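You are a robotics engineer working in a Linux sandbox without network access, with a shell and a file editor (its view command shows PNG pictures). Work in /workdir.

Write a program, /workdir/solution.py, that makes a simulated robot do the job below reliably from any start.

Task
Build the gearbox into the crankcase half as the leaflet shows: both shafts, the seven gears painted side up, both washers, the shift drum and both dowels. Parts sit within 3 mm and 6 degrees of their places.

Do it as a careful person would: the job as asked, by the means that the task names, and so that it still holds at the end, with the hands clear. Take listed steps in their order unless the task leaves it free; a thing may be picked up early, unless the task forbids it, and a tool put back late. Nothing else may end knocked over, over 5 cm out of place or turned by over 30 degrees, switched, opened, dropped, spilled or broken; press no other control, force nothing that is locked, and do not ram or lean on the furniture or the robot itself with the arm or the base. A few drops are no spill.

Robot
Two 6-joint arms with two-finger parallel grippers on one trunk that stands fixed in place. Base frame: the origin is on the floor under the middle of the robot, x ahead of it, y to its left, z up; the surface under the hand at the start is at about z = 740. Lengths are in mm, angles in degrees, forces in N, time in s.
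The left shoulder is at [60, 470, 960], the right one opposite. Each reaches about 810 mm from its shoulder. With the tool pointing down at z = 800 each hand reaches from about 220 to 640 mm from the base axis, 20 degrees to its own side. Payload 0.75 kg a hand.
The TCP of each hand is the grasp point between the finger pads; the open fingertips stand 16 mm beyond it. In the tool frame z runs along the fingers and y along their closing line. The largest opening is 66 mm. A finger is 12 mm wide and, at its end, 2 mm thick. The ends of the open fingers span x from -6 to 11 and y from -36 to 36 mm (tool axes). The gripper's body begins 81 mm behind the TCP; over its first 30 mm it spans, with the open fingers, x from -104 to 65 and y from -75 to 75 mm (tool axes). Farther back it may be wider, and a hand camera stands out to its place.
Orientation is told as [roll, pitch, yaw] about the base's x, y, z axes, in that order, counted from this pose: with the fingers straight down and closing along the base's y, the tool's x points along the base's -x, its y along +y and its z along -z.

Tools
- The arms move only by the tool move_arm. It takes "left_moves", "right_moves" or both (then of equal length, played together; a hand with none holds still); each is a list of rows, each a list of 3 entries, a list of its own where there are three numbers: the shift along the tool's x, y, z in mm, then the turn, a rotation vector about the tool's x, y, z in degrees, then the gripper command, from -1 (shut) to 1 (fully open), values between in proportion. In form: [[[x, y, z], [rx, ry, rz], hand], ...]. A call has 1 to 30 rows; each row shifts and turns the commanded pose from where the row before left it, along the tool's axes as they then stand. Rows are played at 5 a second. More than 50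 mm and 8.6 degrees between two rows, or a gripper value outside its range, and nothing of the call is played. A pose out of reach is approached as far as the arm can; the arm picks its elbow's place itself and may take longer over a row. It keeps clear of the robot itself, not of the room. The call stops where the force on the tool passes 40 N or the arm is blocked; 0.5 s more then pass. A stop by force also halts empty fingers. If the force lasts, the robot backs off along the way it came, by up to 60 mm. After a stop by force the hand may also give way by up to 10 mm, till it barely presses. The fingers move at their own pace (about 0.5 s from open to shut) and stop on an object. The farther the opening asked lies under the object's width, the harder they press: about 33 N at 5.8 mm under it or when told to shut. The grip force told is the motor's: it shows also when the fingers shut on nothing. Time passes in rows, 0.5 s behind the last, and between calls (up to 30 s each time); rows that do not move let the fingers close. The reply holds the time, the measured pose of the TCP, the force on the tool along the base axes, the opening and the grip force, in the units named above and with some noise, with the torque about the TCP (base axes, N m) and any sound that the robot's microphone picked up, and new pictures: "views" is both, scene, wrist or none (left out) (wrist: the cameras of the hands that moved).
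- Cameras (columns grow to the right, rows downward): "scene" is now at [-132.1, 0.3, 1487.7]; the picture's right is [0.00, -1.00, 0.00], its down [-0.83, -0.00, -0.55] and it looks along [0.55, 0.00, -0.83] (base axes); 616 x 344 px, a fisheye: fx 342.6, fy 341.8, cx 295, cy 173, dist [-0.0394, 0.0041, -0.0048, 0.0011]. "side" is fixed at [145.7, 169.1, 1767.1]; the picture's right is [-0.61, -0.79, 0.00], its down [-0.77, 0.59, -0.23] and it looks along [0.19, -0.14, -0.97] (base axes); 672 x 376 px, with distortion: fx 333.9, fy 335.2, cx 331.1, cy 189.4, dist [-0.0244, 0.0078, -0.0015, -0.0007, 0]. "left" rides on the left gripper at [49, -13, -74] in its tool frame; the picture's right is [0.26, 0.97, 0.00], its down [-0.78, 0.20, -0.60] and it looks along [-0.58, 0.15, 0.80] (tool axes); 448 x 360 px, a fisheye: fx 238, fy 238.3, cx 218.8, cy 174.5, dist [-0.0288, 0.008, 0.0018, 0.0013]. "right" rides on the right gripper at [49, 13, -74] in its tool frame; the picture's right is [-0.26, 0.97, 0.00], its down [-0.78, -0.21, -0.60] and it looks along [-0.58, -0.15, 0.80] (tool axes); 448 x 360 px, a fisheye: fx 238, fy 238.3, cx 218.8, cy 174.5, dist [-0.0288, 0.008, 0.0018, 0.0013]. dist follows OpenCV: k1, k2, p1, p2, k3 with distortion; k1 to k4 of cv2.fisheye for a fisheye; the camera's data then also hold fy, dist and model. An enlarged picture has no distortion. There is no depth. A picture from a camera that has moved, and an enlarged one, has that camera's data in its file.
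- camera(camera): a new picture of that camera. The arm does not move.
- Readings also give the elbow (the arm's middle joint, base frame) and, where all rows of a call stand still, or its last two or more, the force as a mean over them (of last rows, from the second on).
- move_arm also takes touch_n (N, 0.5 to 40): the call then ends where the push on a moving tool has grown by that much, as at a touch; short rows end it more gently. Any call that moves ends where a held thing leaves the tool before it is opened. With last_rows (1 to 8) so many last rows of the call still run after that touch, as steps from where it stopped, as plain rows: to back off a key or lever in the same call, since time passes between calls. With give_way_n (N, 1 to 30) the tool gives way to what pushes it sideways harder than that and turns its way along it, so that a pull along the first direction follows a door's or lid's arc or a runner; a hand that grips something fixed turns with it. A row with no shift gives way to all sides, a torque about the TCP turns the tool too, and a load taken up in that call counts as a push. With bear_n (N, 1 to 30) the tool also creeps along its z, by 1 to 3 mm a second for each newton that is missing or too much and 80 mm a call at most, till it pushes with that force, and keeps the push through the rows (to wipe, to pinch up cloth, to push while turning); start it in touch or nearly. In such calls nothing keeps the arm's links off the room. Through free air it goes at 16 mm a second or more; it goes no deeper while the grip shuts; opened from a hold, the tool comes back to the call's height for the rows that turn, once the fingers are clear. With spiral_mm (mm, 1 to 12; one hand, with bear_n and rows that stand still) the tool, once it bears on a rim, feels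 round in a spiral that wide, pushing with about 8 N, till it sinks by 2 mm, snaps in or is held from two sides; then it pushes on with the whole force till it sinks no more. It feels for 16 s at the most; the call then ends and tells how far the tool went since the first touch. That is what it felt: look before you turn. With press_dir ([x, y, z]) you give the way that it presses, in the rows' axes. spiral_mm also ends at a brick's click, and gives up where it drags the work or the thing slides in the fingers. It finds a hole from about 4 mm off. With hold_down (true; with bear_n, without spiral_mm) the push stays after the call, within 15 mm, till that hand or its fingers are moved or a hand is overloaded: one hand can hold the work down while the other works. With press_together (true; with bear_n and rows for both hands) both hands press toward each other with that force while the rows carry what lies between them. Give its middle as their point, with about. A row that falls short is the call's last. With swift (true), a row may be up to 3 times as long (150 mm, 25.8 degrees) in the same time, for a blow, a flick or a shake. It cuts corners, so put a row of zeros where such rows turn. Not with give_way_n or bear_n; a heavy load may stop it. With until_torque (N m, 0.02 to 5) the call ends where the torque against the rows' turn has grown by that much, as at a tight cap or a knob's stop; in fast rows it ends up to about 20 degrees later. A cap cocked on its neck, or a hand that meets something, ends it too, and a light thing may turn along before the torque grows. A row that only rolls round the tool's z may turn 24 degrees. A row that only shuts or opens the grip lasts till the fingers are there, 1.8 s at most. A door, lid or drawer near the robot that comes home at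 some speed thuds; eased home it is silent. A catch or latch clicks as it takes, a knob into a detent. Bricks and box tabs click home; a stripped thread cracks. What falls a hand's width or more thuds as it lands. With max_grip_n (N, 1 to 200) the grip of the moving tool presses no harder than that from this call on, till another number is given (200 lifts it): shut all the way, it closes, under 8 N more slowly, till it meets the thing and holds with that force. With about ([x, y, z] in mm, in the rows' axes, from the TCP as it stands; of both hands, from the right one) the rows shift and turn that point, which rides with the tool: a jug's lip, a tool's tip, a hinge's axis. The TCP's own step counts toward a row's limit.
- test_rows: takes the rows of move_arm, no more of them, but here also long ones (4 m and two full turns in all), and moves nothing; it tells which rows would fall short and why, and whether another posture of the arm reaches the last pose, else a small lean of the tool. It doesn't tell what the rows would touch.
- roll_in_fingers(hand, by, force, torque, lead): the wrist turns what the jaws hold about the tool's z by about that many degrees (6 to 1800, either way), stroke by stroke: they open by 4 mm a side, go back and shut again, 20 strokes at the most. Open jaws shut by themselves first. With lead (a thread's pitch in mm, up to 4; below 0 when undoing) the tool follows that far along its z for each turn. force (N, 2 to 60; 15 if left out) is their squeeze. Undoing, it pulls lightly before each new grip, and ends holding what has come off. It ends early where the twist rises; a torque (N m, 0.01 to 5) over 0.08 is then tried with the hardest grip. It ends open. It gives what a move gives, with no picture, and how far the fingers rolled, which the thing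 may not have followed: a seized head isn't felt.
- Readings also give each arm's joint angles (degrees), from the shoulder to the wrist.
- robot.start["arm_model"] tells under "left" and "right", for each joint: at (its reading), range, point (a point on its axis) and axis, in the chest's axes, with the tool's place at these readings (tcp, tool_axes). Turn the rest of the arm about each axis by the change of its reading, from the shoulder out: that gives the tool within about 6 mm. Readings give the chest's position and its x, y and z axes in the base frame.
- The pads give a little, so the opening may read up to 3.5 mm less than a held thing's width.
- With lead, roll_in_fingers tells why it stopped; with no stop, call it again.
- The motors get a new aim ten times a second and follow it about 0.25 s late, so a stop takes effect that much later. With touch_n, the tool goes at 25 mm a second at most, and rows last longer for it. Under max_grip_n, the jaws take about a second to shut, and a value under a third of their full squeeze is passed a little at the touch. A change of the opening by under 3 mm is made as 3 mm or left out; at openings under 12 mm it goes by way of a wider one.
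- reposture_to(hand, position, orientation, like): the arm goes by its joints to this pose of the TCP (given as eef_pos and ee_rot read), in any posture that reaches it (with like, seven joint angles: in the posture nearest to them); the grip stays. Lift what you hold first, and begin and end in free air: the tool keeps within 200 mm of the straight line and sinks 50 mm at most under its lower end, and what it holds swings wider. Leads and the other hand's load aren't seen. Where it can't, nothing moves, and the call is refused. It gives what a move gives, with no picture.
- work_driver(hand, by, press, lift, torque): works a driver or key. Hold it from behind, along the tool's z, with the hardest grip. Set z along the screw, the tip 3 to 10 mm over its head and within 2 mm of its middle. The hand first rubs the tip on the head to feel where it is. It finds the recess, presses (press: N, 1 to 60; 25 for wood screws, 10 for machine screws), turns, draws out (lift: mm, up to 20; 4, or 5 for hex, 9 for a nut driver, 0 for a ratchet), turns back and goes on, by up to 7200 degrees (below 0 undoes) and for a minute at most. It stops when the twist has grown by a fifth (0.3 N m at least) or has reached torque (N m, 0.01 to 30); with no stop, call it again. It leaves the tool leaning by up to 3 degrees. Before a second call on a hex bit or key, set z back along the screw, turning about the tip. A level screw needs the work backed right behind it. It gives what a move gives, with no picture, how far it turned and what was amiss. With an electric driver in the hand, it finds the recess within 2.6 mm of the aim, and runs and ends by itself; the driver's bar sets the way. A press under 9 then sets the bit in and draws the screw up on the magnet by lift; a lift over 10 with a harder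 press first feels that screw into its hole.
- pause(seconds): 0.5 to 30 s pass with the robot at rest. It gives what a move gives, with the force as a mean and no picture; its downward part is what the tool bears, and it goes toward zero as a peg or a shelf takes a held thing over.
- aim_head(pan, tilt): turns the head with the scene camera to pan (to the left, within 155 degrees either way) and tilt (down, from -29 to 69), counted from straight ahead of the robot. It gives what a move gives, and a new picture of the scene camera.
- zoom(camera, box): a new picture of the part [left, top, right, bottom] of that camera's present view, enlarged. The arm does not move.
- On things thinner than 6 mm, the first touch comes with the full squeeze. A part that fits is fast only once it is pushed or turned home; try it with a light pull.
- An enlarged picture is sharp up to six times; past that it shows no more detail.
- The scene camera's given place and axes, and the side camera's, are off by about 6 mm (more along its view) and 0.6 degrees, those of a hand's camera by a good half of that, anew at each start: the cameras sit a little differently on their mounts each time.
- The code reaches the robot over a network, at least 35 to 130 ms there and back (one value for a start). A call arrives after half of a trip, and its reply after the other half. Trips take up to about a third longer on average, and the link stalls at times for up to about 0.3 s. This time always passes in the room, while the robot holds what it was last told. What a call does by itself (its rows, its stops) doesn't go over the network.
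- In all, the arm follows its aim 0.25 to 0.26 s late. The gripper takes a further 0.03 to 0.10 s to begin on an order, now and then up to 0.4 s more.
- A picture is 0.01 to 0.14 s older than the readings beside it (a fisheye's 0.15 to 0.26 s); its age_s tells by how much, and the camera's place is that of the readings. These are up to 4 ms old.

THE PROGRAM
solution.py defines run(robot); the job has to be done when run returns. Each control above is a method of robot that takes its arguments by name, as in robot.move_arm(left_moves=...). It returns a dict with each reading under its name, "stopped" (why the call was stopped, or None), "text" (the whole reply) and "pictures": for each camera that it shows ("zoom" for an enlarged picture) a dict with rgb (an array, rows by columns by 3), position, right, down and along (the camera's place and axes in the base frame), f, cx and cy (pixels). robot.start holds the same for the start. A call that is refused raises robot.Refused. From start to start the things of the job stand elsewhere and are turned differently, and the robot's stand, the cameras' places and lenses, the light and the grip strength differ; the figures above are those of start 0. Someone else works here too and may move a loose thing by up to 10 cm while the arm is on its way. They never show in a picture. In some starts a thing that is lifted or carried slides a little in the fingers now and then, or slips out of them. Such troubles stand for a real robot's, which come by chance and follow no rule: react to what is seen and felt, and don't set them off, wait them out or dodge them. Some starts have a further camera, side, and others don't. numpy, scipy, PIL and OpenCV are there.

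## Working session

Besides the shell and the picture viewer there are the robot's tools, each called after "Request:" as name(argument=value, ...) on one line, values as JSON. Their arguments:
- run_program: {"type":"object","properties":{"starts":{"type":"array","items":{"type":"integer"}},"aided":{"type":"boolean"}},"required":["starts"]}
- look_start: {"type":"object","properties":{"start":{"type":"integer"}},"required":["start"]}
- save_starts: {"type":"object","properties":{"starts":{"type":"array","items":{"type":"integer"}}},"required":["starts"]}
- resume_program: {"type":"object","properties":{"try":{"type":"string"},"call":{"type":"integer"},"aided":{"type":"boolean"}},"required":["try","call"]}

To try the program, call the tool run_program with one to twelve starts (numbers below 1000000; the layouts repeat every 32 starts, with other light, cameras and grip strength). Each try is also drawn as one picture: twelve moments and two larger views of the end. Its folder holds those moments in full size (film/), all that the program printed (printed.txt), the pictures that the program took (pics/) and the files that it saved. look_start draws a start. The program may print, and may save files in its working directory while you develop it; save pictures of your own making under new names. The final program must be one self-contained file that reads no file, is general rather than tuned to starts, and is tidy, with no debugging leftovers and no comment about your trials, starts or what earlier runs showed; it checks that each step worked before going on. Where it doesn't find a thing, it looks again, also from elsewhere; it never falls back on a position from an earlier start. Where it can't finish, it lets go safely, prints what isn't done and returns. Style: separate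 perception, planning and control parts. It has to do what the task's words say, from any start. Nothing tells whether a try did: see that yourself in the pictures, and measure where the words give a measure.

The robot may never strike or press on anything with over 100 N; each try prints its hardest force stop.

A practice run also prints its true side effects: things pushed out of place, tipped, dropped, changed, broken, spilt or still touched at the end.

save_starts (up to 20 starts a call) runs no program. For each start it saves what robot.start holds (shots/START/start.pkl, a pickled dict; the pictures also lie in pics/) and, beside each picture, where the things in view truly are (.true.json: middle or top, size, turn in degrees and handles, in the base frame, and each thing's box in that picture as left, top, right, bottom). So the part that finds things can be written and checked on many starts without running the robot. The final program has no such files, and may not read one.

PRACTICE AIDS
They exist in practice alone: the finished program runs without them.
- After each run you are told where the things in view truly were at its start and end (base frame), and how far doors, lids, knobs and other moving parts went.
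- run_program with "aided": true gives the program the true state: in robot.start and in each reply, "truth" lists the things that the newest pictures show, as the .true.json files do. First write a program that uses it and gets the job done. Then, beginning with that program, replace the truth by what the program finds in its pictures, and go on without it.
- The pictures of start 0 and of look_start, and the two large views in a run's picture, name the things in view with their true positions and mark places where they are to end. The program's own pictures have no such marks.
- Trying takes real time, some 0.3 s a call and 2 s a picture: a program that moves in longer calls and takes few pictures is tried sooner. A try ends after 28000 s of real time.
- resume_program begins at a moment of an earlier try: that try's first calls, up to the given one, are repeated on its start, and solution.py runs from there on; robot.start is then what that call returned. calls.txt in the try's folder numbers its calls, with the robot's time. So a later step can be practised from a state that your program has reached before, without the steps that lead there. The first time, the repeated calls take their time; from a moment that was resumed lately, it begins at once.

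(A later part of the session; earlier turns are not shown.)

```bash
cd /workdir && cat src/30_perception.py src/32_partfit.py
```

```text
# ======================================================================================
# Perception
# ======================================================================================

def sample(image, pixels):
    """The image's values at these (column, row) places, interpolated."""
    flat = pixels.reshape(-1, 2).astype(np.float32)
    padded = np.vstack([flat, np.zeros((1024 - len(flat) % 1024, 2), np.float32)]).reshape(-1, 1024, 2)
    values = cv2.remap(image, padded, None, cv2.INTER_LINEAR, borderMode=cv2.BORDER_CONSTANT)
    return values.reshape((-1,) + image.shape[2:])[:len(flat)].reshape(pixels.shape[:-1] + image.shape[2:])


def stated_pose(picture):
    """The camera's pose in the base frame, as the robot states it."""
    u, _, vt = np.linalg.svd(np.column_stack([picture["right"], picture["down"], picture["along"]]))
    return Pose(picture["position"], u @ vt)


def edge_strength(slope, contrast):
    """How much of a change of colour goes the expected way."""
    signed = np.maximum(*((slope * contrast[..., k, :]).sum(-1) for k in (0, 1)))
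    return np.where(contrast.any((-2, -1)), signed, norm(slope, axis=-1))


class View:
    """A picture, plain (fisheye) or enlarged (no distortion), and the pose it was taken from."""

    def __init__(self, picture, pose, balance=1.0, blockers=()):
        self.rgb = (picture["rgb"] * balance).astype(np.float32)
        self.hsv = cv2.cvtColor(cv2.GaussianBlur(self.rgb, (0, 0), 0.6), cv2.COLOR_RGB2HSV)
        self.rgb *= 170 / max(np.percentile(self.rgb[::4, ::4].mean(2), 97), 90)
        self.pose = pose
        self.blockers = list(blockers)
        self.focal = np.array([picture["f"], picture.get("fy", picture["f"])])
        self.centre = np.array([picture["cx"], picture["cy"]])
        self.fisheye = picture["dist"] if picture.get("model") == "fisheye" else None
        self.size = np.array(self.rgb.shape[1::-1])
        self.slopes, self.tints = {}, {}

    def stretch(self, angle):
        return np.polyval([*self.fisheye[::-1], 1], angle * angle)

    def pixels(self, local):
        """Where points in the camera's own frame appear."""
        if self.fisheye is None:
            return local[..., :2] / np.maximum(local[..., 2:], 1e-3) * self.focal + self.centre
        off_axis = np.hypot(local[..., 0], local[..., 1]) + 1e-9
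        angle = np.arctan2(off_axis, local[..., 2])
        return local[..., :2] * (angle * self.stretch(angle) / off_axis)[..., None] * self.focal + self.centre

    def project(self, points):
        return self.pixels(self.pose.local(points))

    def rays(self, pixels):
        flat = (np.asarray(pixels, float) - self.centre) / self.focal
        if self.fisheye is None:
            return unit(np.concatenate([flat, np.ones_like(flat[..., :1])], -1)) @ self.pose.R.T
        angle = bent = norm(flat, axis=-1, keepdims=True)
        for _ in range(8):
            angle = bent / self.stretch(angle)
        return np.concatenate([unit(flat) * np.sin(angle), np.cos(angle)], -1) @ self.pose.R.T

    def on_level(self, pixels, z):
        rays = self.rays(pixels)
        return self.pose.p + rays * ((z - self.pose.p[2]) / rays[..., 2])[..., None]

    def framed(self, points, border=4):
        local = self.pose.local(points)
        pixels = self.pixels(local)
        inside = ((pixels > border) & (pixels < self.size - 1 - border)).all(-1)
        return inside & (local[..., 2] > 0.55 * norm(local, axis=-1))

    def sees(self, points):
        seen = self.framed(points)
        for blocker in self.blockers:
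            seen[seen] = ~blocker.hides(points[seen], self.pose.p)
        return seen

    def scale(self, point):
        """Pixels a millimetre at this point."""
        return self.focal[0] / norm(point - self.pose.p)

    def normals(self, edges):
        """Where the edge points appear, and the direction across each edge in the picture."""
        pixels = self.project(edges.points)
        tangent = self.project(edges.points + edges.tangents * 0.1) - pixels
        across = self.project(edges.points + edges.across * 0.1) - pixels
        normal = unit(tangent[:, ::-1] * [-1, 1])
        return pixels, normal * np.where((normal * across).sum(1) < 0, -1, 1)[:, None]

    def edge_offsets(self, pixels, normal, contrast, reach):
        """How far along its normal each edge lies from where it is expected, and whether it shows."""
        steps = np.arange(-reach - 1.5, reach + 1.6, 0.5)
        line = pixels[:, None] + normal[:, None] * steps[:, None]
        sideways = (normal[:, ::-1] * [-1, 1])[:, None]
        colours = sum(sample(self.rgb, line + sideways * k) for k in (-1, 0, 1)) / 3
        slope = gaussian_filter1d(colours, 1.3, axis=1, order=1) * 2 / math.sqrt(3)
        strength = edge_strength(slope, contrast[:, None])
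        inner = strength[:, 1:-1]
        peaks = (inner > strength[:, :-2]) & (inner >= strength[:, 2:])
        merit = np.where(peaks, np.minimum(inner, 20) * np.exp(-0.7 * (steps[1:-1] / reach) ** 2), 0)
        best, rows = merit.argmax(1) + 1, np.arange(len(pixels))
        before, top, after = (strength[rows, best + k] for k in (-1, 0, 1))
        offsets = steps[best] + 0.25 * (before - after) / np.minimum(before - 2 * top + after, -1e-6)
        return offsets, (merit.max(1) > 0) & (top > 3.5) & (np.abs(offsets) <= reach)

    def tint(self, colours):
        """A picture that is 1 where one of these colours shows, else 0."""
        if colours not in self.tints:
            self.tints[colours] = np.any([colour.shows(self.hsv) for colour in colours], 0).astype(np.float32)
        return self.tints[colours]

    def agreement(self, pixels, normal, contrast, blur):
        """From 0 to 1, how well the picture shows edges with these normals at these places."""
        if blur not in self.slopes:
            smooth = cv2.GaussianBlur(self.rgb, (0, 0), blur)
            slopes = [cv2.Sobel(smooth, cv2.CV_32F, dx, 1 - dx) for dx in (1, 0)]
            total = np.sqrt(sum(s * s for s in slopes).sum(2, keepdims=True)) + 45 / blur
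            self.slopes[blur] = [s / total for s in slopes]
        slope = sum(sample(s, pixels) * normal[..., k:k + 1] for k, s in enumerate(self.slopes[blur]))
        return np.maximum(edge_strength(slope, unit(contrast)), 0) ** 2


@dataclass
class Fit:
    """A pose that was fitted to pictures, and how many of the expected edge points agree."""
    pose: Pose
    information: np.ndarray
    matched: int
    expected: int

    @property
    def share(self):
        return self.matched / (self.expected + 8)


def stiffness(*spreads):
    return np.diag(1 / np.square(np.array(spreads, float)))


def align(views, outline, guess, prior, reaches):
    """Moves a thing from the guessed pose till its edges meet those in the pictures.

    outline(view, pose) gives the thing's edges that the view can see. prior is the information
    matrix of the guess, and reaches are the search widths of the rounds, in pixels."""
    pose, information, matched, expected = guess, np.zeros((6, 6)), 0, 0
    for reach in reaches:
        rows, misses, expected = [np.zeros((0, 6))], [np.zeros(0)], 0
        for view in views:
            edges = outline(view, pose)
            if len(edges) < 3:
                continue
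            coarseness = np.clip(view.scale(pose.p if norm(pose.p - view.pose.p) > 1 else CASE_MIDDLE) / 2.5, 1, 2)
            pixels, normal = view.normals(edges)
            offsets, found = view.edge_offsets(pixels, normal, edges.contrast, reach * coarseness)
            gain = np.column_stack([((view.project(edges.points + step) - pixels) * normal).sum(1) / 0.05
                                    for step in np.eye(3) * 0.05])
            rows.append(np.hstack([gain, np.cross(edges.points - pose.p, gain) * RAD])[found] / coarseness)
            misses.append(offsets[found] / coarseness)
            expected += len(edges)
        rows, misses = np.vstack(rows), np.concatenate(misses)
        change, pull = np.zeros(6), prior @ pose.change_to(guess)
        for width in (0.8, 0.6, 0.4, 0.4, 0.4):
            weights = 2.5 / (1 + ((misses - rows @ change) / (reach * width)) ** 2) ** 2
            information = rows.T @ (rows * weights[:, None])
            change = np.linalg.solve(information + prior, rows.T @ (weights * misses) + pull)
        pose = pose.nudged(change)
        matched = int((np.abs(misses - rows @ change) < 0.8).sum())
    return Fit(pose, information, matched, expected)


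def distinct_best(scores, places, spacing, count):
    """Indices of the best scores whose places lie at least `spacing` apart."""
    chosen, scores = [], np.array(scores, float)
    while len(chosen) < count and np.isfinite(scores.max(initial=-np.inf)):
        chosen.append(scores.argmax())
        scores[norm(places - places[chosen[-1]], axis=1) < spacing] = -np.inf
    return chosen


def locate_camera(views, prior, reaches=(5, 3, 2, 2)):
    """The true pose of the camera that took these views, from the crankcase's edges in them."""
    camera = views[0].pose
    edges = Edges.join([CASE_EDGES])
    seen = {id(view): edges[view.sees(edges.points)].placed(Pose(-camera.p)) for view in views}
    fit = align(views, lambda view, pose: seen[id(view)].placed(pose), Pose(camera.p), prior, reaches)
    fit.pose = Pose(camera.p) @ fit.pose.inverse() @ camera
    return fit


def white_balance(view):
    """The gains of red, green and blue that give the crankcase's floor its usual grey."""
    floor = grid([-45, -30, 30, 45], [-60, -40, -20, 0], [CASE_FLOOR_Z])
    floor = floor[view.sees(floor)]
    if len(floor) < 4:
        return np.ones(3)
    colours = sample(cv2.blur(view.rgb, (3, 3)), view.project(floor)) + 1
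    return np.array([1.05, 1, 0.95]) / np.median(colours / colours[:, 1:2], 0)


def search_camera(view, prior):
    """Like locate_camera, for a camera that may be turned by several degrees."""
    camera = view.pose
    edges = CASE_EDGES[view.sees(CASE_EDGES.points)][::2]
    if len(edges) < 20:
        return Fit(camera, np.zeros((6, 6)), 0, 0)
    turns = grid(np.arange(-8, 8.1, 0.8), np.arange(-8, 8.1, 0.8), np.arange(-8, 8.1, 2))
    matrices = Rotation.from_rotvec(turns, degrees=True).as_matrix()
    pixels = view.pixels(camera.local(edges.points) @ matrices)
    scores = view.agreement(pixels, view.normals(edges)[1], edges.contrast, 1.5).sum(1)
    fits = []
    for k in distinct_best(scores, turns[:, :2], 1.5, 4):
        view.pose = Pose(camera.p, camera.R @ matrices[k])
        for reaches in ((8, 6, 4), (4, 3, 2, 2)):
            fit = locate_camera([view], prior, reaches)
            view.pose = fit.pose
        fits.append(fit)
    view.pose = camera
    return max(fits, key=lambda fit: fit.matched)


def find_case(view):
    """The bench frame in the base frame, from a view whose pose is given in the base frame."""
    step, camera = 2.5, view.pose
    xs, ys = np.arange(150, 900, step), np.arange(-600, 600, step)
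    pixels = view.project(grid(xs, ys, [RIM_Z])).reshape(len(xs), len(ys), 2)
    plan = cv2.GaussianBlur(sample(view.rgb.mean(2), pixels), (0, 0), 1.2)
    slopes = np.stack([cv2.Sobel(plan, cv2.CV_32F, k, 1 - k) for k in (0, 1)])
    slopes /= norm(slopes, axis=0) + 40
    rim = CASE_EDGES[CASE_EDGES.points[:, 2] > RIM_Z - 1]
    scores, places = [], []
    for yaw in range(0, 360, 4):
        edges = rim.placed(Pose(R=about_z(yaw)))
        kernels = np.zeros((2, 121, 121), np.float32)
        i, j = np.round(edges.points[:, :2] / step).astype(int).T + 60
        kernels[:, i, j] = (edges.across[:, :2] * np.sign(edges.contrast[:, 0, :1])).T
        score = sum(cv2.filter2D(s, -1, k, borderType=cv2.BORDER_CONSTANT) for s, k in zip(slopes, kernels))
        i, j = np.unravel_index(score.argmax(), score.shape)
        scores.append(score[i, j])
        places.append((xs[i], ys[j], yaw))
    fits = []
    for k in distinct_best(scores, np.array(places), 6, 6):
        guess = Pose((*places[k][:2], 0), about_z(places[k][2]))
        fits.append(align([view], lambda v, pose: CASE_EDGES.placed(pose), guess,
                          stiffness(30, 30, 0.01, 0.001, 0.001, 5), (4, 3, 2, 1.5, 1.5)))
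    return max(fits, key=lambda fit: fit.matched)


class ArmModel:
    """Where an arm's tool and camera truly are for given joint readings.

    It learns 17 numbers from pictures of the crankcase: the joints' offsets, the place and lean
    of the arm's foot, and the camera's seat on the gripper."""
    PRIOR = stiffness(*[2.5] * 6, 15, 15, 4, 0.3, 0.3, 4, 4, 4, 0.4, 0.4, 0.4)
    SCATTER = np.array([0.35, 0.35, 0.35, 0.08, 0.08, 0.08])

    def __init__(self, hand, base, mount):
        self.hand, self.stated_mount = hand, mount
        self.stated_foot = base @ Pose(shoulder(hand))
        self.sightings = []
        self.fingers = Pose()
        self.covariance = np.linalg.inv(self.PRIOR)
        self.adopt(np.zeros(17))

    def adopt(self, numbers):
        self.numbers, self.offsets = numbers, numbers[:6]
        self.foot = self.stated_foot.nudged(np.append(numbers[6:11], 0))
        self.base = self.foot @ Pose(-shoulder(self.hand))
        self.mount = self.stated_mount.nudged(numbers[11:])

    def gripper(self, q):
        return self.base @ forward(self.hand, q + self.offsets)[0]

    def tool(self, q):
        return self.gripper(q) @ self.fingers

    def camera(self, q):
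        return self.gripper(q) @ self.mount

    def joints(self, tool):
        q = inverse(self.hand, self.base.inverse() @ tool @ self.fingers.inverse())
        return None if q is None else q - self.offsets

    def jacobian(self, q, point):
        """How a point that rides with the tool moves and turns for a degree of each joint."""
        _, axes, pivots = forward(self.hand, q + self.offsets)
        axes = axes @ self.base.R.T
        return np.hstack([np.cross(axes, point - self.base.apply(pivots)) * RAD, axes]).T

    def sensitivity(self, q):
        tool = self.gripper(q)
        eye = tool.apply(self.mount.p)
        level = np.eye(3)[:2]
        lean = np.hstack([np.cross(level, eye - self.foot.p) * RAD, level]).T
        return np.hstack([self.jacobian(q, eye), np.eye(6)[:, :3], lean, np.kron(np.eye(2), tool.R)])

    def doubt(self, q):
        """Covariance of the camera's predicted pose."""
        H = self.sensitivity(q)
        return H @ self.covariance @ H.T + np.diag(self.SCATTER**2) * 4

    def learn(self, q, fit):
        """Takes in a sighting. Those from postures near the newest one count most."""
        self.sightings.append((q, fit))
        weights = []
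        for q_then, seen in self.sightings:
            scatter = np.diag((self.SCATTER * min(1, 0.2 + np.abs(q_then - q).max() / 12)) ** 2)
            weights.append(np.linalg.solve(np.eye(6) + seen.information @ scatter, seen.information))
        for _ in range(3 if len(self.sightings) < 12 else 1):
            normal, pull = self.PRIOR.copy(), -self.PRIOR @ self.numbers
            for (q_then, seen), weight in zip(self.sightings, weights):
                H, miss = self.sensitivity(q_then), self.camera(q_then).change_to(seen.pose)
                if len(self.sightings) >= 12 and q_then is not q:
                    weight = weight / (1 + miss @ weight @ miss / 60)
                normal += H.T @ weight @ H
                pull += H.T @ weight @ miss
            self.covariance = np.linalg.inv(normal)
            self.adopt(self.numbers + self.covariance @ pull)


def visible_edges(shape, view, pose):
    edges = shape.edges(pose.local(view.pose.p)).placed(pose)
    return edges[view.sees(edges.points)]


def part_prior(pose, pivot, axes, shifts, tilts):
    """Information about a part's pose: spreads along and about these axes, round a pivot."""
    lever = pivot - pose.p
    carry = np.eye(6)
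    carry[:3, 3:] = np.cross(np.eye(3), lever).T * RAD
    own = np.kron(np.eye(2), axes.T) @ carry
    spin = np.concatenate([np.zeros(3), pose.axis])
    return own.T @ stiffness(*shifts, *tilts) @ own + np.outer(spin, spin) * 4


def fit_part(views, shape, guess, prior, reaches=(4, 3, 2, 1.5, 1.5)):
    return align(views, lambda view, pose: visible_edges(shape, view, pose), guess, prior, reaches)


def likely_poses(view, shape, poses, spacing, count):
    """Those of these poses, which must differ little as seen from the camera, that look best."""
    centre = poses[len(poses) // 2]
    edges = shape.edges(centre.local(view.pose.p))
    normal = view.normals(edges.placed(centre))[1]
    places, turns = np.array([pose.p for pose in poses]), np.array([pose.R for pose in poses])
    points = edges.points @ turns.transpose(0, 2, 1) + places[:, None]
    blur = float(np.clip(round(view.scale(centre.p) * spacing * 0.7), 1, 6))
    seen = view.sees(centre.apply(edges.points))
    scores = (view.agreement(view.project(points), normal, edges.contrast, blur) * seen).sum(1)
    ends = np.hstack([places, places + turns[:, :, 2] * shape.length])
    return [poses[k] for k in distinct_best(scores, ends, 3 * spacing, count)]


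def measure_resting(views, shape, guess, span, tilt=0.3, lift=0.5):
    """The pose of a part that rests within `span` of the guess, at about its height and tilt."""
    spacing = max(0.7, span / 16)
    shifts = np.arange(-round(span / spacing), round(span / spacing) + 1) * spacing
    poses = [guess.shifted(shift) for shift in grid(shifts, shifts, [0])]
    fits = []
    for pose in likely_poses(views[0], shape, poses, spacing, 3):
        prior = part_prior(pose, pose.apply(shape.middle), np.eye(3), (5, 5, lift), (tilt, tilt, 5))
        fits.append(fit_part(views, shape, pose, prior))
    return max(fits, key=lambda fit: fit.share)


def measure_held(views, shape, tool, guess, slack):
    """The pose of a part between the fingers. It may have slid along them or turned in them."""
    pinch, lever = tool.apply(PINCH), max(shape.length / 2, shape.radius)
    steps = np.linspace(-1, 1, 11)
    changes = grid(steps * slack, [0], steps * slack, [0], steps * min(slack / lever / RAD * (2 if shape is WASHER else 1), 8 * slack), [0])
    grip = Pose(pinch, tool.R)
    held = grip.inverse() @ guess
    poses = [grip @ Pose(change[:3], about_y(change[4])) @ held for change in changes]
    fits = []
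    for pose in [guess] + likely_poses(views[0], shape, poses, slack / 5, 3):
        prior = part_prior(pose, pinch, tool.R, (2, 0.6, 2), (0.5, 3, 0.5))
        fits.append(fit_part(views, shape, pose, prior))
    return max(fits, key=lambda fit: fit.share + 0.05 * (fit is fits[0]))
```

```bash
cd /workdir && cat src/34_finder.py src/40_planning.py
```

```text
@dataclass
class Sighting:
    """A pose in which a view seems to show a part. The merit runs from 0 to 1."""
    pose: Pose
    merit: float


def leanings(tilts, step):
    """Turns of a part whose axis leans by each of these angles, in directions all round."""
    return [about_z(way) @ about_y(tilt) for tilt in tilts for way in range(0, 360 if tilt % 180 else 1, step)]


UPRIGHT = leanings([0], 1)


def unusual_turns(shape):
    """Groups of the turns other than upright in which a part may come to rest."""
    if shape is WASHER:
        return [leanings([17, 30], 40)]
    if shape.length < shape.radius * 2:
        return [leanings([15, 30], 40)]
    return [leanings([90], 15), leanings([18], 40)]


def lowered(relief, shape, R, places):
    """Where a part with this turn comes to rest when its middle is lowered over these places.

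    Also tells whether it would stay so: one that leans must be propped up beyond its middle."""
    hull = (shape.hull - shape.middle) @ R.T
    hull = hull[np.argsort(hull[:, 2])]
    underside = hull[np.unique(np.round(hull[:, :2] / 5) @ [1, 1000], return_index=True)[1]]
    points = places[:, None] * [1, 1, 0] + underside
    heights = (relief.height(points, -2) - underside[:, 2]).max(1)
    steady = np.ones(len(places), bool)
    if 0.3 < abs(R[2, 2]) < 0.99:
        beyond = underside[:, :2] @ underside[0, :2] < 0
        steady = (relief.height(points[:, beyond], 3) - underside[beyond, 2]).max(1) > heights - 2.5
    return places * [1, 1, 0] + UP * heights[:, None] - R @ shape.middle, steady


def sweep(view, relief, shape, R, places, spacing):
    """The part's origins, with this turn, over places near one another, and how well the view shows each."""
    origins, steady = lowered(relief, shape, R, places)
    origins = origins[steady]
    if len(origins) == 0:
        return origins, np.zeros(0)
    middle = Pose(np.median(origins, 0), R)
    eye, tint = middle.local(view.pose.p), view.tint(shape.colours)

    def share(points):
        return sample(tint, view.project(origins[:, None] + points @ R.T)).sum(1) / max(len(points), 1)

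    scores = share(shape.marks_seen(eye))
    origins, scores = origins[scores > 0.4], scores[scores > 0.4]
    edges = shape.edges(eye) if len(origins) else []
    if len(edges) < 3:
        return origins[:0], scores[:0]
    edges = edges[::max(1, len(edges) // 45)]
    normal = view.normals(edges.placed(middle))[1]
    blur = int(np.clip(round(view.scale(middle.p) * spacing * 0.5), 1, 5))
    agreement = view.agreement(view.project(origins[:, None] + edges.points @ R.T), normal, edges.contrast, blur)
    return origins, (scores - 0.7 * share(shape.halo(edges, eye))) * agreement.mean(1)


def candidates(view, relief, shape, turns, places, spacing):
    """The few poses in which the view most likely shows the part, resting over one of these places."""
    height = (shape.marks @ turns[0][2]).mean() - (shape.hull @ turns[0][2]).min()
    spots = places * [1, 1, 0] + UP * (relief.height(places, -2) + height)[:, None]
    spots = spots[view.framed(spots)]
    if len(spots) == 0:
        return []
    window = int(2.4 * norm(shape.marks[:, :2], axis=1).max() * view.scale(spots.mean(0))) + 1
    filled = sample(cv2.blur(view.tint(shape.colours), (window, window)), view.project(spots))
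    spots = spots[filled > (0.2 if shape.bore else 0.45)]
    spots = spots[view.sees(spots + UP * shape.length / 5)]
    cell_of = np.floor(spots[:, :2] / 50) @ [1, 1000]
    scores, poses = [], []
    for cell in np.unique(cell_of):
        for R in turns:
            origins, score = sweep(view, relief, shape, R, spots[cell_of == cell], spacing)
            for k in distinct_best(score, origins, 6, 2):
                scores.append(score[k])
                poses.append(Pose(origins[k], R))
    ends = np.array([[*pose.p, *pose.along(max(shape.length, 20))] for pose in poses])
    return [poses[k] for k in distinct_best(scores, ends, 7, 4)]


def sharpened(view, relief, shape, pose):
    """The best pose near this one, for a long part that lies or leans."""
    places = pose.apply(shape.middle) + grid(range(-5, 6), range(-5, 6), [0])
    level, best = unit(np.cross(UP, pose.axis)), (0, pose)
    for yaw, tilt in grid([-6, -3, 0, 3, 6], [0]) if abs(pose.axis[2]) < 0.2 else grid([-15, 0, 15], [-4, 0, 4]):
        R = about_z(yaw) @ turn(level * tilt) @ pose.R
        origins, scores = sweep(view, relief, shape, R, places, 1)
        if scores.max(initial=0) > best[0]:
            best = (scores.max(), Pose(origins[scores.argmax()], R))
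    return best[1]


def fit_resting(view, relief, shape, pose):
    """Fits the part to the view, keeping it on what it rests on."""
    lean = 0.3 if abs(pose.axis[2]) > 0.999 else 6
    if lean > 1 and shape.length > 50:
        pose, lean = sharpened(view, relief, shape, pose), 1.5
    for reaches in ((5, 4, 3), (2, 1.5, 1.5)):
        prior = part_prior(pose, pose.apply(shape.middle), np.eye(3), (5, 5, 1), (lean, lean, 6))
        fit = fit_part([view], shape, pose, prior, reaches)
        middle = fit.pose.apply(shape.middle)
        sink = lowered(relief, shape, fit.pose.R, middle[None])[0][0, 2] - fit.pose.p[2]
        pose = fit.pose.shifted((middle - view.pose.p) * np.clip(sink, -4, 4) / (middle - view.pose.p)[2])
    fit.pose = pose
    return fit


def likeness(view, shape, pose):
    """From 0 to 1, how much of the part's edges and colour the view shows in this pose."""
    def share(points):
        points = pose.apply(points)
        tints = sample(view.tint(shape.colours), view.project(points[view.sees(points)]))
        return tints.sum() / (len(tints) + 0.1)

    eye = pose.local(view.pose.p)
    outline, edges = shape.edges(eye), visible_edges(shape, view, pose)
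    if len(edges) < 3:
        return 0.0
    pixels, normal = view.normals(edges)
    coarseness = max(1, view.scale(pose.p) / 2.5)
    near = pixels + normal * (np.array([-0.7, 0, 0.7]) * coarseness)[:, None, None]
    agreement = view.agreement(near, normal, edges.contrast, min(2, round(coarseness))).max(0)
    shown = np.clip((agreement - 0.1) / 0.25, 0, 1).sum() / (0.3 * len(edges) + 0.7 * len(outline) + 10)
    colour = share(shape.marks_seen(eye)) - 0.7 * share(shape.halo(outline, eye))
    return shown * np.clip(colour / 0.7, 0, 1)


def sightings(views, relief, shape, turns, open_places):
    """Where the views seem to show a part with one of these turns, the best first.

    open_places(spacing) gives the places over which it may rest."""
    spacing = 1.0 if shape is DOWEL else 3.0 if shape is DRUM else 2.0
    places, found = open_places(spacing), []
    for view in views:
        for pose in candidates(view, relief, shape, turns, places, spacing):
            fit = fit_resting(view, relief, shape, pose)
            if lowered(relief, shape, fit.pose.R, fit.pose.apply(shape.middle)[None])[1][0]:
                handicap = 0.03 * (turns is not UPRIGHT) + (fit.pose.apply(shape.hull)[:, 2].min() - MAT_Z) / 1000
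                found.append(Sighting(fit.pose, math.sqrt(fit.share * likeness(view, shape, fit.pose)) - handicap))
    return sorted(found, key=lambda sighting: -sighting.merit)


def find_leaflet(view):
    """The middle of the leaflet's foot, with x across the foot and away from the robot."""
    left, right = np.array([(0, LEAFLET_WIDTH / 2, 3), (0, -LEAFLET_WIDTH / 2, 3)])
    sides = [Edges.line(end, end + LEAFLET_SLOPE * 0.7, unit(end), -BRIGHTER, 12) for end in (left, right)]
    edges = Edges.join([Edges.line(left, right, -unit(LEAFLET_SLOPE), -BRIGHTER, 30), *sides])
    places = grid(np.arange(70, 330, 5), np.arange(-200, 200, 5), [MAT_Z])
    best = (-1, None)
    for yaw in range(-24, 25, 2):
        turned = edges.placed(Pose(R=about_z(yaw)))
        normal = view.normals(turned.placed(Pose(places.mean(0))))[1]
        scores = view.agreement(view.project(places[:, None] + turned.points), normal, edges.contrast, 1).mean(1)
        if scores.max() > best[0]:
            best = (scores.max(), Pose(places[scores.argmax()], about_z(yaw)))

    def outline(_, pose):
        placed = edges.placed(pose)
        return placed[view.sees(placed.points)]

    return align([view], outline, best[1], stiffness(10, 10, 0.01, 0.001, 0.001, 3), (2, 1.5))
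# ======================================================================================
# Planning
# ======================================================================================

HOVER = 40.0
PARKED = np.array([-15.0, -28.0, 120.0, 0.0, 88.0, 0.0])
TILTS = (0, 7, -7, 14, -14, 20, -20, 26, -26, 32, -32, 38, 44, -40, 50, -48, 56, -56)


@dataclass
class Stance:
    """A pose of the tool at a part, the opening to come or go with, and how bad it is."""
    tool: Pose
    opening: float
    cost: float


def in_hand(height, tilt):
    """A part's pose in the tool's frame, pinched at this height with the tool at this tilt to it."""
    R = tool_turn(0, tilt).T
    return Pose(PINCH - R[:, 2] * height, R)


def tip_depth(tilt):
    """How far the lowest corner of a fingertip lies under the pinch."""
    return (FINGERTIP - PINCH[2]) * math.cos(tilt * RAD) + 5.8 * abs(math.sin(tilt * RAD))


def grasps(shape):
    """Ways to hold a part: its pose in the tool's frame, its width there, and a cost."""
    for tilt in TILTS:
        for rank, (height, width) in enumerate(shape.grips):
            held = in_hand(max(height, tip_depth(tilt) + (0.0 if shape is WASHER else 1.2)), tilt)
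            if shape is WASHER:
                held = held.shifted([np.clip(tilt / 5, -3, 3), 0, 0])
            if not shape.contains(held.local(HOUSING_POINTS), 6).any():
                touchy = 14 if shape is WASHER else 24 if shape.bore else 40
                yield held, width, (tilt / touchy) ** 2 + 0.2 * rank


def gripper_clearance(relief, tool, width):
    points = gripper_points(width)
    return relief.clearance(tool.apply(points), np.clip((FINGERTIP - 6 - points[:, 2]) / 40, 0, 1))


def strain(q):
    """A cost that grows towards the joints' limits."""
    room = np.minimum(q - JOINT_LOW, JOINT_HIGH - q)
    stretched = max(0, 52 - q[2]) / 22
    return float((np.maximum(0, 1 - room / 14) ** 2).sum() * 0.6 + stretched**2 + (q[3] / 90) ** 2 + (q[5] / 300) ** 2)


CROWDING = {0: 6.0, 1.5: 2.0, 3: 0.8, 6: 0.25, 10: 0.08, 18: 0.0}


def best_stance(model, relief, pose, held, width, rise, gaps):
    """The best way for an arm to be at a part that has this pose and is held like this.

    The tool must also reach `rise` higher. gaps are the openings to try, on each side."""
    level = np.cross(UP, pose.axis)
    if norm(level) > 0.05:
        across = pose.R.T @ level
        pose = pose @ Pose(R=about_z(math.atan2(across[1], across[0]) / RAD))
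    options = []
    for spin in range(0, 360, 10):
        tool = pose @ Pose(R=about_z(spin)) @ held.inverse()
        roll = abs(tool.R[2, 1])
        if tool.axis[2] > -0.45 or roll > 0.35:
            continue
        postures = [model.joints(tool.raised(height)) for height in (0, rise)]
        if all(within_limits(q, 2) for q in postures):
            options.append((np.mean([strain(q) for q in postures]) + 8 * roll, spin, tool))
    best = None
    for cost, _, tool in sorted(options):
        if best and cost >= best.cost:
            break
        for rank, gap in enumerate(gaps):
            opening = min(OPEN, width + 2 * gap)
            total = cost + 0.4 * rank + CROWDING.get(gripper_clearance(relief, tool, opening), np.inf)
            if total < (best.cost if best else np.inf):
                best = Stance(tool, opening, total)
    return best


def pick_stance(model, relief, part, held, width):
    top = part.pose.apply(part.shape.hull)[:, 2].max() - part.pose.apply(held.local(PINCH))[2]
    return best_stance(model, relief, part.pose, held, width, max(top, 0) + HOVER, (7, 3.5))


def seat_stance(model, relief, part, held, width):
    """Like best_stance at the part's seat; a gear or washer may be let go of on the way down."""
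    best, depth = None, part.mouth - part.seat.p[2]
    for drop in (0, 4, 10, 20, 35, 50) if part.carrier else (0,):
        if drop > max(0, depth - 12) or (best and best.cost <= drop / 20):
            break
        stance = best_stance(model, relief, part.seat.raised(drop), held, width, depth - drop + 25, (3,))
        if stance and (not best or stance.cost + drop / 20 < best.cost):
            best = Stance(stance.tool, stance.opening, stance.cost + drop / 20)
    return best


def straight(model, start, end, step=20.0):
    """Postures along a straight line of the tool, without the first; None if one is out of reach."""
    change = start.change_to(end)
    count = int(max(norm(change[:3]) / step, norm(change[3:]) / 5)) + 1
    postures = [model.joints(start.towards(end, (k + 1) / count)) for k in range(count)]
    return postures if all(within_limits(q, -4) for q in postures) else None


def lifted(model, tool, level):
    """The tool's pose at a height of at least `level`, drawn in as far as reach demands."""
    inward = unit((model.foot.p - tool.p) * [1, 1, 0])
    for retreat in range(0, 130, 10):
        pose = tool.raised(max(0, level - tool.p[2])).shifted(inward * retreat)
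        if within_limits(model.joints(pose), -4):
            return pose
    return None


def route(model, relief, q_start, q_end, points):
    """Postures that take the tool up, across and down, clear of everything; None if there are none.

    points are those of the gripper and of what it holds, in the tool's frame."""
    start, end = model.tool(q_start), model.tool(q_end)
    for level in np.arange(min(start.p[2], end.p[2]), 1100, 12):
        high_start, high_end = lifted(model, start, level), lifted(model, end, level)
        if high_start is None or high_end is None:
            continue
        up, down = straight(model, start, high_start, 30), straight(model, end, high_end, 30)
        if up is None or down is None:
            continue
        count = int(np.abs((down[-1] - up[-1]) * [1, 1, 1, 0.4, 0.4, 0.25]).max() / 1.5) + 2
        across = np.linspace(up[-1], down[-1], count)
        if all((placed[:, 2] - 18 > relief.height(placed, 18)).all()
               for placed in (model.tool(q).apply(points) for q in across)):
            postures = [q_start, *up, *down[::-1], q_end]
            return [b for a, b in zip(postures, postures[1:]) if np.abs(b - a).max() > 0.3] or [q_end]
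    return None


def viewpoints(model, relief, target, distance, seed):
    """Postures from which the hand's camera sees the target from about this far, with their slant."""
    rng, points = np.random.default_rng(seed), gripper_points(OPEN)[::7]
    for _ in range(500):
        gaze = unit(circle(360)[rng.integers(360)] * rng.uniform(0, 1) - UP)
        R = swing(-UP, gaze) @ about_z(rng.uniform(0, 360)) @ FINGERS_DOWN @ about_y(rng.uniform(5, 20))
        tool = Pose(target - gaze * distance * rng.uniform(0.8, 1.2) - R @ model.mount.p, R)
        q = model.joints(tool)
        if within_limits(q, 5) and abs(q[3]) < 70:
            placed = tool.apply(points)
            if (placed[:, 2] - 40 > relief.height(placed, 18)).all():
                yield q, angle_between(gaze, -UP)


def survey_posture(model, relief, q_now):
    """The posture near at hand from which a picture of the crankcase tells most about the arm."""
    def gain(q):
        H = model.sensitivity(q) / model.SCATTER[:, None]
        return np.linalg.slogdet(np.eye(6) + H @ model.covariance @ H.T)[1] - np.abs(q - q_now).max() / 200

    postures = [q for q, _ in viewpoints(model, relief, CASE_MIDDLE, 260, len(model.sightings))]
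    return max((q for q in postures if model.tool(q).p[2] > 925), key=gain)


def lookout(model, relief, target, distance, seed=0):
    """The best posture for a look down on the target, and its cost."""
    options = [((slant / 20) ** 2 + strain(q), q) for q, slant in viewpoints(model, relief, target, distance, seed)]
    return min(options, key=lambda option: option[0], default=(np.inf, None))
```

```bash
cd /workdir && cat src/50_control.py src/60_job.py; cat dev/rec.py dev/base.py dev/mk.sh
```

```text
# ======================================================================================
# Control
# ======================================================================================

class Trouble(Exception):
    """A step did not work out."""


class Halted(Trouble):
    """The robot ended a move before its last row."""


class Lost(Trouble):
    """The part has left the fingers."""


class Arm:
    """One arm. It brings the true tool where it is wanted, though the joints are soft and stick.

    A joint rests at its command less a lead: its sag, its friction against the way it moves,
    and a bias, which is measured in free air."""
    SAG = np.array([0, 1.1, 0.57, 3.3, 2.5, 0])
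    FRICTION = np.array([0.14, 0.42, 0.24, 0.12, 0.15, 0.16])
    FRICTION_BY_LOAD = np.array([0, 0.45, 0, 0, 0, 0])

    def __init__(self, robot, hand):
        self.robot, self.hand = robot, hand
        self.take(robot.start)
        self.command, self.bias, self.side = self.q, np.zeros(6), np.zeros(6)
        self.opening = OPEN
        self.held_width = None
        self.stated_mount = self.reading.inverse() @ stated_pose(robot.start["pictures"][hand])
        self.model = ArmModel(hand, Pose(), self.stated_mount)

    def take(self, reply):
        R = Rotation.from_euler("xyz", reply[self.hand + "_ee_rot"], degrees=True).as_matrix()
        self.reading = Pose(reply[self.hand + "_eef_pos"], R @ FINGERS_DOWN)
        self.q = inverse(self.hand, self.reading)
        self.angles = list(reply[self.hand + "_joint angles"])
        self.width = reply[self.hand + "_width"]
        self.force = np.array(reply[self.hand + "_wrist_force"])

    @property
    def tool(self):
        return self.model.tool(self.q)

    def lead(self, q, side):
        tool, axes, pivots = forward(self.hand, q)
        load = np.zeros(6)
        for place, weight, borne_by in [(pivots[2], 1.0, 2), (pivots[4], 1.0, 4), (tool.along(-90), 1.2, 6)]:
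            load[:borne_by] += weight / 1000 * (np.cross(UP, place - pivots) * axes).sum(1)[:borne_by]
        return self.bias - self.SAG * load + side * (self.FRICTION + self.FRICTION_BY_LOAD * np.abs(load))

    def anchor(self):
        """Makes the present pose the commanded one, for where the robot has chosen its own."""
        self.take(self.robot.pause(seconds=0.5))
        turn_angles = Rotation.from_matrix(self.reading.R @ FINGERS_DOWN).as_euler("xyz", degrees=True)
        self.command, self.side, self.bias = self.q, np.zeros(6), np.zeros(6)
        try:
            self.take(self.robot.reposture_to(hand=self.hand, position=self.reading.p.tolist(),
                                              orientation=turn_angles.tolist(), like=self.angles))
        except self.robot.Refused:
            pass

    def play_rows(self, steps, **options):
        grip = float(np.clip(2 * self.opening / OPEN - 1, -1, 1))
        rows = [[step.p.tolist(), turn_vector(step.R).tolist(), grip] for step in steps]
        reply = self.robot.move_arm(**{self.hand + "_moves": rows}, **options)
        self.take(reply)
        return reply

    def check_hold(self):
        if self.held_width is not None and self.width < min(self.held_width - 5, self.held_width / 2):
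            self.held_width = None
            raise Lost("it left the fingers")

    def send(self, commands, **options):
        """Commands these postures, one row each."""
        for first in range(0, len(commands), 30):
            batch = commands[first:first + 30]
            poses = [forward(self.hand, q)[0] for q in [self.command] + batch]
            reply = self.play_rows([a.inverse() @ b for a, b in zip(poses, poses[1:])], **options)
            self.command = batch[-1]
            if reply["stopped"] or "out of reach" in reply["text"]:
                self.anchor()
                self.check_hold()
                raise Halted(reply["stopped"] or "a pose was out of reach")
            self.check_hold()

    def rows_between(self, start, end, pace):
        """Postures from one to another that lie near enough together to be rows."""
        count = 1
        while True:
            postures = np.linspace(start, end, count + 1)
            poses = [forward(self.hand, q)[0] for q in postures]
            steps = np.array([a.change_to(b) for a, b in zip(poses, poses[1:])])
            excess = max(norm(steps[:, :3], axis=1).max() / pace, norm(steps[:, 3:], axis=1).max() / 8)
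            if excess <= 1:
                return list(postures[1:])
            count = max(count + 1, int(count * excess))

    def follow(self, postures, pace=40.0, still=0, push=None):
        """Goes through these postures. Without a push on the commands it is taken to be in free air."""
        commands, before = [self.command], self.q
        extra = np.zeros(6) if push is None else push
        if np.abs(postures[-1] - self.q).max() > 15:
            self.bias *= 0.3
        for q in postures:
            side = np.clip((q - before) / 0.04, -1, 1)
            if abs(side[1] - self.side[1]) > 0.7 and abs(side[1]) == 1:
                commands += self.rows_between(commands[-1], before + self.lead(before, side) + extra, 40)
            commands += self.rows_between(commands[-1], q + self.lead(q, side) + extra, pace)
            before, self.side = q, side
        self.send(commands[1:] + commands[-1:] * still)
        if push is None:
            self.bias += 0.55 * np.abs(self.side) * np.clip(before - self.q, -1, 1)

    def correction(self, aim, point, height_matters, leeway, trifle=0.0):
        """The joints' change that brings a point of the tool to where the aim has it.

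        A turn within the leeway is left. The shoulder sticks most, so it is not raised by a
        trifle; the other joints make up for it."""
        tool = self.tool
        miss = np.concatenate([aim.apply(point) - tool.apply(point), turn_vector(aim.R @ tool.R.T)])
        miss[3:] *= np.clip(1 - leeway / (norm(miss[3:]) + 1e-6), 0, 1)
        weights = np.array([10, 10, height_matters, 2.5, 2.5, 1.0])
        J = self.model.jacobian(self.q, tool.apply(point)) * weights[:, None]
        damping = np.full(6, 0.3)
        move = np.linalg.solve(J.T @ J + np.diag(damping), J.T @ (miss * weights))
        if -trifle < move[1] < trifle / 3:
            damping[1] = 1e6
            move = np.linalg.solve(J.T @ J + np.diag(damping), J.T @ (miss * weights))
        return move

    def miss(self, aim, point):
        return aim.apply(point) - self.tool.apply(point)

    def settle(self, aim, point, sideways, height, rounds=8):
        """Brings a point of the tool to where the aim has it, in free air."""
        for _ in range(rounds):
            miss = self.miss(aim, point)
            if norm(miss[:2]) < sideways and abs(miss[2]) < height and angle_between(aim.axis, self.tool.axis) < 1.0:
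                break
            self.follow([self.q + self.correction(aim, point, 1.5 / height, 0.4, 0.4)], pace=25)

    def slide(self, aim, point, step, force, near=0.7):
        """Takes a point of the tool straight up or down till it is near the aim, a step at a time.

        It gives up where it is stuck and pushes with this force. Returns the height that is left."""
        way, push, stuck = np.sign(self.miss(aim, point)[2]), np.zeros(6), 0
        for _ in range(60):
            left, pressure = way * self.miss(aim, point)[2], -way * self.force[2]
            if left < near or (stuck and pressure > force) or pressure > force + 12 or stuck > 7:
                break
            J = self.model.jacobian(self.q, self.tool.apply(point))
            push = np.linalg.solve(J.T @ J + 0.01 * np.eye(6), J.T @ (J @ push * [0.7, 0.7, 1, 0.7, 0.7, 0.7]))
            yielding = (J[2] ** 2 / JOINT_STIFFNESS).sum()
            stride = min(left, step, yielding * (6 if pressure > force - 4 else 16))
            wanted = self.q + self.correction(aim.raised(-way * (left - stride)), point, 6, 1.2)
            self.follow([wanted], pace=8, push=push)
            push = push + 0.7 * (wanted - self.q)
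            stuck = stuck + 1 if left - way * self.miss(aim, point)[2] < 0.4 * stride else 0
        return way * self.miss(aim, point)[2]

    def feel_in(self, width, force):
        """Lets the robot bear down and feel round for a hole."""
        reply = self.play_rows([Pose()], bear_n=force, spiral_mm=width, press_dir=(-UP @ self.tool.R).tolist())
        trace("felt", self.tool.p, [line for line in reply["text"].split("\n") if not line.startswith(("left", "right", "chest", "head"))])
        self.anchor()
        trace("anchored", self.tool.p)
        self.check_hold()

    def ease(self):
        """Takes the push off."""
        self.follow([self.q], push=np.zeros(6))

    def go_straight(self, goal, pace=25.0):
        postures = straight(self.model, self.tool, goal, 12)
        if postures is None:
            raise Trouble("the way is out of reach")
        self.follow(postures, pace)

    def rise(self, height):
        self.go_straight(lifted(self.model, self.tool, self.tool.p[2] + height) or self.tool)

    def grip(self, opening, force=200):
        self.opening, self.held_width = opening, None
        self.send([self.command] * 2, max_grip_n=force)

    def picture(self, box=None):
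        """A view from the hand's camera, placed by the arm's model."""
        if box is None:
            picture = self.robot.camera(camera=self.hand)["pictures"][self.hand]
        else:
            picture = self.robot.zoom(camera=self.hand, box=box)["pictures"]["zoom"]
        self.reading = stated_pose(picture) @ self.stated_mount.inverse()
        self.q = inverse(self.hand, self.reading)
        return View(picture, self.model.camera(self.q))


# ======================================================================================
# The job
# ======================================================================================

def box_round(view, points, least):
    """A square of the picture, within its frame, that holds these points."""
    pixels = view.project(points)
    low, high = pixels.min(0), pixels.max(0)
    half = min(max((high - low).max() / 2 + 6, least), view.size.min() / 2 - 1)
    middle = np.clip((low + high) / 2, half, view.size - 1 - half)
    return [int(v) for v in (*(middle - half), *(middle + half))]


class Job:
    def __init__(self, robot):
        self.robot = robot
        self.arms = {hand: Arm(robot, hand) for hand in SIDES}
        self.parts = gearbox()
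        self.working = None

    def relief(self, without=None):
        return self.bench.with_parts([part for part in self.parts if part is not without])

    def set_up(self):
        for arm in self.arms.values():
            arm.anchor()
            arm.follow([PARKED])
        picture = self.robot.aim_head(pan=0, tilt=52)["pictures"]["scene"]
        base = find_case(View(picture, stated_pose(picture))).pose.inverse()
        self.scene = View(picture, base @ stated_pose(picture))
        box = box_round(self.scene, CASE_EDGES.points, 60)
        close = View(self.robot.zoom(camera="scene", box=box)["pictures"]["zoom"], self.scene.pose)
        self.scene.pose = locate_camera([close], stiffness(10, 10, 15, 0.7, 0.7, 0.7)).pose
        self.bench = Relief.of_bench(base)
        for arm in self.arms.values():
            arm.model = ArmModel(arm.hand, base, arm.stated_mount)

    def travel(self, arm, q, part=None, held=None):
        points = gripper_points(arm.width)[::3]
        if part:
            points = np.vstack([points, held.apply(part.shape.hull)])
        postures = route(arm.model, self.relief(without=part), arm.q, q, points)
        if postures is None:
            raise Trouble("there is no free way")
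        arm.follow(postures, pace=30 if part else 45, still=2)

    def use(self, arm):
        if self.working not in (None, arm):
            self.travel(self.working, PARKED)
        if arm is not self.working:
            self.working = arm
            if arm:
                arm.anchor()
        if arm and not arm.model.sightings:
            for _ in range(7):
                self.travel(arm, survey_posture(arm.model, self.relief(), arm.q))
                self.look(arm)

    def look(self, arm, part=None):
        """A picture from the hand's camera. Where the crankcase shows in it, the arm learns from it."""
        view = arm.picture()
        view.blockers = [Fingers(arm.tool, arm.width), *self.parts]
        doubt = arm.model.doubt(arm.q)
        loose = stiffness(20, 20, 20, 5, 5, 5)
        if np.sqrt(np.diag(doubt)[3:]).max() > 0.4:
            fit = search_camera(view, loose)
        else:
            fit = locate_camera([view], np.linalg.inv(doubt))
            guess, view.pose = view.pose, fit.pose
            fit = locate_camera([view], loose, (2, 1.5))
            view.pose = guess
        trace("look", arm.hand, fit.matched, fit.expected, view.pose.change_to(fit.pose))
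        if fit.matched > 50 and fit.share > 0.5:
            arm.model.learn(arm.q, fit)
        view.pose = arm.model.camera(arm.q)
        view.blockers = [Fingers(arm.tool, arm.width), self.bench, *(p for p in self.parts if p is not part)]
        return view

    def close_up(self, arm, view, part):
        skin = part.pose.apply(part.shape.hull)
        close = arm.picture(box_round(view, skin[view.framed(skin)], 40))
        close.blockers = view.blockers
        return close

    def measure(self, arm, part, span, **options):
        view = self.look(arm, part)
        fit = measure_resting([view], part.shape, part.pose, span, **options)
        first = fit
        part.pose, before = fit.pose, part.pose
        close = self.close_up(arm, view, part)
        fit = measure_resting([close], part.shape, fit.pose, 1.5, **options)
        part.pose = fit.pose
        trace("measure", part.name, first.matched, first.expected, fit.matched, fit.expected, fit.pose.p, fit.pose.axis, "moved", fit.pose.p - before.p)
        show(part, close, fit.pose)
        return fit

    def measure_held(self, arm, part, held):
        part.pose = arm.tool @ held
        view = self.look(arm, part)
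        part.pose = arm.tool @ held
        close = self.close_up(arm, view, part)
        fit = measure_held([close], part.shape, arm.tool, arm.tool @ held, 3)
        off_middle = arm.tool.local(fit.pose.along(fit.pose.local(arm.tool.apply(PINCH))[2]))[1]
        if fit.share > 0.5:
            arm.model.fingers = arm.model.fingers.shifted([0, 0.6 * off_middle, 0])
        now = arm.tool.inverse() @ fit.pose
        trace("held", part.name, fit.matched, fit.expected, "shift", now.p - held.p, "turn", turn_vector(swing(held.axis, now.axis)), "w", arm.width)
        show(part, close, fit.pose)
        return now

    def plan(self, part):
        relief, best = self.relief(without=part), (np.inf, None)
        for held, width, cost in grasps(part.shape):
            for arm in self.arms.values():
                if cost >= best[0]:
                    continue
                pick = pick_stance(arm.model, relief, part, held, width)
                seat = pick and cost + pick.cost < best[0] and seat_stance(arm.model, relief, part, held, width)
                if seat and cost + pick.cost + seat.cost < best[0]:
                    best = (cost + pick.cost + seat.cost, (arm, held, width, pick, seat))
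        trace("plan", part.name, best[0], best[1] and (best[1][0].hand, best[1][1].axis, best[1][1].p))
        if best[1] is None:
            raise Trouble("no grasp")
        return best[1]

    def pick(self, arm, part, stance):
        top = max(0, part.pose.apply(part.shape.hull)[:, 2].max() - stance.tool.apply(PINCH)[2])
        arm.opening = OPEN
        self.travel(arm, arm.model.joints(stance.tool.raised(top + HOVER)))
        before = part.pose
        self.measure(arm, part, 12)
        aim = stance.tool.shifted(part.pose.p - before.p)
        arm.opening = stance.opening
        arm.settle(aim.raised(top + 16), PINCH, 1.8, 6)
        if top > 12:
            arm.go_straight(aim.raised(10))
        arm.settle(aim.raised(6), PINCH, 0.9, 4)
        left = arm.slide(aim.raised(-2.5 if part.shape is WASHER else 0), PINCH, 4 if part.shape is not WASHER else 2.5, 6, 0.9)
        trace("at part", left, arm.miss(aim, PINCH), arm.force)
        arm.grip(0)
        arm.held_width = arm.width
        trace("gripped", arm.width, arm.miss(aim, PINCH), arm.force)
        held = arm.tool.inverse() @ part.pose
        held = held.shifted([0, -held.apply(UP * held.local(PINCH)[2])[1], 0])
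        if part.shape in (MAIN_SHAFT, COUNTERSHAFT):
            arm.slide(arm.tool.raised(17), held.p, 6, 22, 1.5)
        return held

    def insert(self, arm, part, held, nominal, stance):
        low = (stance.tool @ nominal).p[2]
        self.travel(arm, arm.model.joints(stance.tool.raised(part.mouth - low + 22)), part, held)
        held = self.measure_held(arm, part, held)
        target = part.seat.p.copy()
        if part.carrier:
            target[:2] = part.carrier.pose.along(part.carrier.shape.length)[:2]
        R = swing(stance.tool.R @ held.axis, UP) @ stance.tool.R
        aim = Pose(np.array([*target[:2], low]) - R @ held.p, R)
        depth = part.mouth - low
        arm.settle(aim.raised(depth + 10), held.p, 2.0, 5)
        arm.settle(aim.raised(depth + 4), held.p, 0.8 if part.carrier else 0.45, 2.5)
        trace("over mouth", arm.miss(aim.raised(depth), held.p))
        left = arm.slide(aim.raised(max(0, depth - 6)), held.p, 3, 7, 1.5)
        trace("entered", left, arm.miss(aim, held.p), arm.force)
        if left > 2.5:
            arm.feel_in(3, 6)
            trace("after feeling", arm.miss(aim, held.p))
        if arm.miss(aim, held.p)[2] < -2:
            left = arm.slide(aim.raised(0 if part.carrier else -6), held.p, 12 if part.carrier else 4, 10, 2)
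        trace("down", left, arm.miss(aim, held.p), arm.force)
        if arm.force[2] > 6:
            arm.ease()
        arm.grip(stance.opening)
        part.pose = Pose([*target[:2], part.seat.p[2]])
        top = max(part.mouth, part.pose.along(part.shape.length)[2])
        arm.rise(top - arm.tool.apply(PINCH)[2] + 25)
        arm.grip(OPEN)
        self.measure(arm, part, 2, tilt=1, lift=3)
        trace("seat miss", part.pose.p - part.seat.p)


# ---- development only: records all calls, so that a try can be replayed offline ----
import pickle as _pickle, time as _time, traceback as _tb
np.set_printoptions(linewidth=200, suppress=True, precision=2)
_TRACE = open('trace.txt', 'w')
def _strip(r):
    r = dict(r)
    r['pictures'] = {n: {k: v for k, v in p.items() if k != 'rgb'} for n, p in r.get('pictures', {}).items()}
    return r
class Recorder:
    def __init__(s, robot):
        s._r = robot; s.start = robot.start; s.Refused = robot.Refused
        s.log = [('start', {}, _strip(robot.start))]; s.notes = []; s.truth = {}; s.t0 = _time.time()
        s._truth(robot.start)
    def _truth(s, r):
        if r.get('truth'): s.truth = r['truth']
    def __getattr__(s, name):
        def call(**k):
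            try: r = getattr(s._r, name)(**k)
            except s.Refused as e:
                s.log.append((name, k, {'refused': str(e)})); trace('REFUSED', name, e); raise
            s.log.append((name, k, _strip(r))); s._truth(r)
            if r.get('stopped'): trace('STOPPED', r['stopped'])
            return r
        return call
    def note(s, *a): s.notes.append((len(s.log) - 1,) + a)
    def save(s): _pickle.dump((s.log, s.notes), open('log.pkl', 'wb'))
REC = None
def trace(*a):
    print(f'{len(REC.log)-1:4d}', *a, file=_TRACE); _TRACE.flush()
def run(robot):
    global REC
    REC = Recorder(robot)
    try: main(REC)
    except Exception: print(_tb.format_exc()[-1500:]); trace(_tb.format_exc())
    finally: REC.save(); print('calls', len(REC.log), 'real', round(_time.time() - REC.t0), 'cpu', round(_time.process_time()))
def show(part, view, pose):
    REC.note('fit', part.name, view.pose.p, view.pose.R, pose.p, pose.R, view.project(visible_edges(part.shape, view, pose).points))
def true_poses(job, truth):
    T = {t['name']: np.array(t['centre']) for t in truth}
    O = T['main shaft'] * [1,1,0] + [-85.0, 188.8, 0]
    left = list(truth)
    for part in job.parts:
        key = {'gear': part.name.replace(' gear', ' marked gear'), 'washer': 'thrust washer', 'dowel': 'case dowel'}.get(part.name.split()[-1], part.name)
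        c = [t for t in left if t['name'] == key]
        if not c: trace('no truth', part.name); continue
        t = max(c, key=lambda t: t['centre'][1]); left.remove(t)
        part.pose = Pose([*(np.array(t['centre']) - O)[:2], t['foot_top_z'][0]])
    return O
_follow = Arm.follow
def follow(s, postures, *a, **k):
    try: _follow(s, postures, *a, **k)
    finally: trace('    move', len(postures), s.tool.p, 'miss', s.model.tool(postures[-1]).p - s.tool.p, 'F', s.force, 'lead', s.command - s.q, 'w', s.width)
Arm.follow = follow
#!/bin/bash
cd /workdir; cat src/*.py dev/rec.py "$@" > solution.py; python3 -m py_compile solution.py && python3 -m pyflakes solution.py 2>/dev/null | head
```

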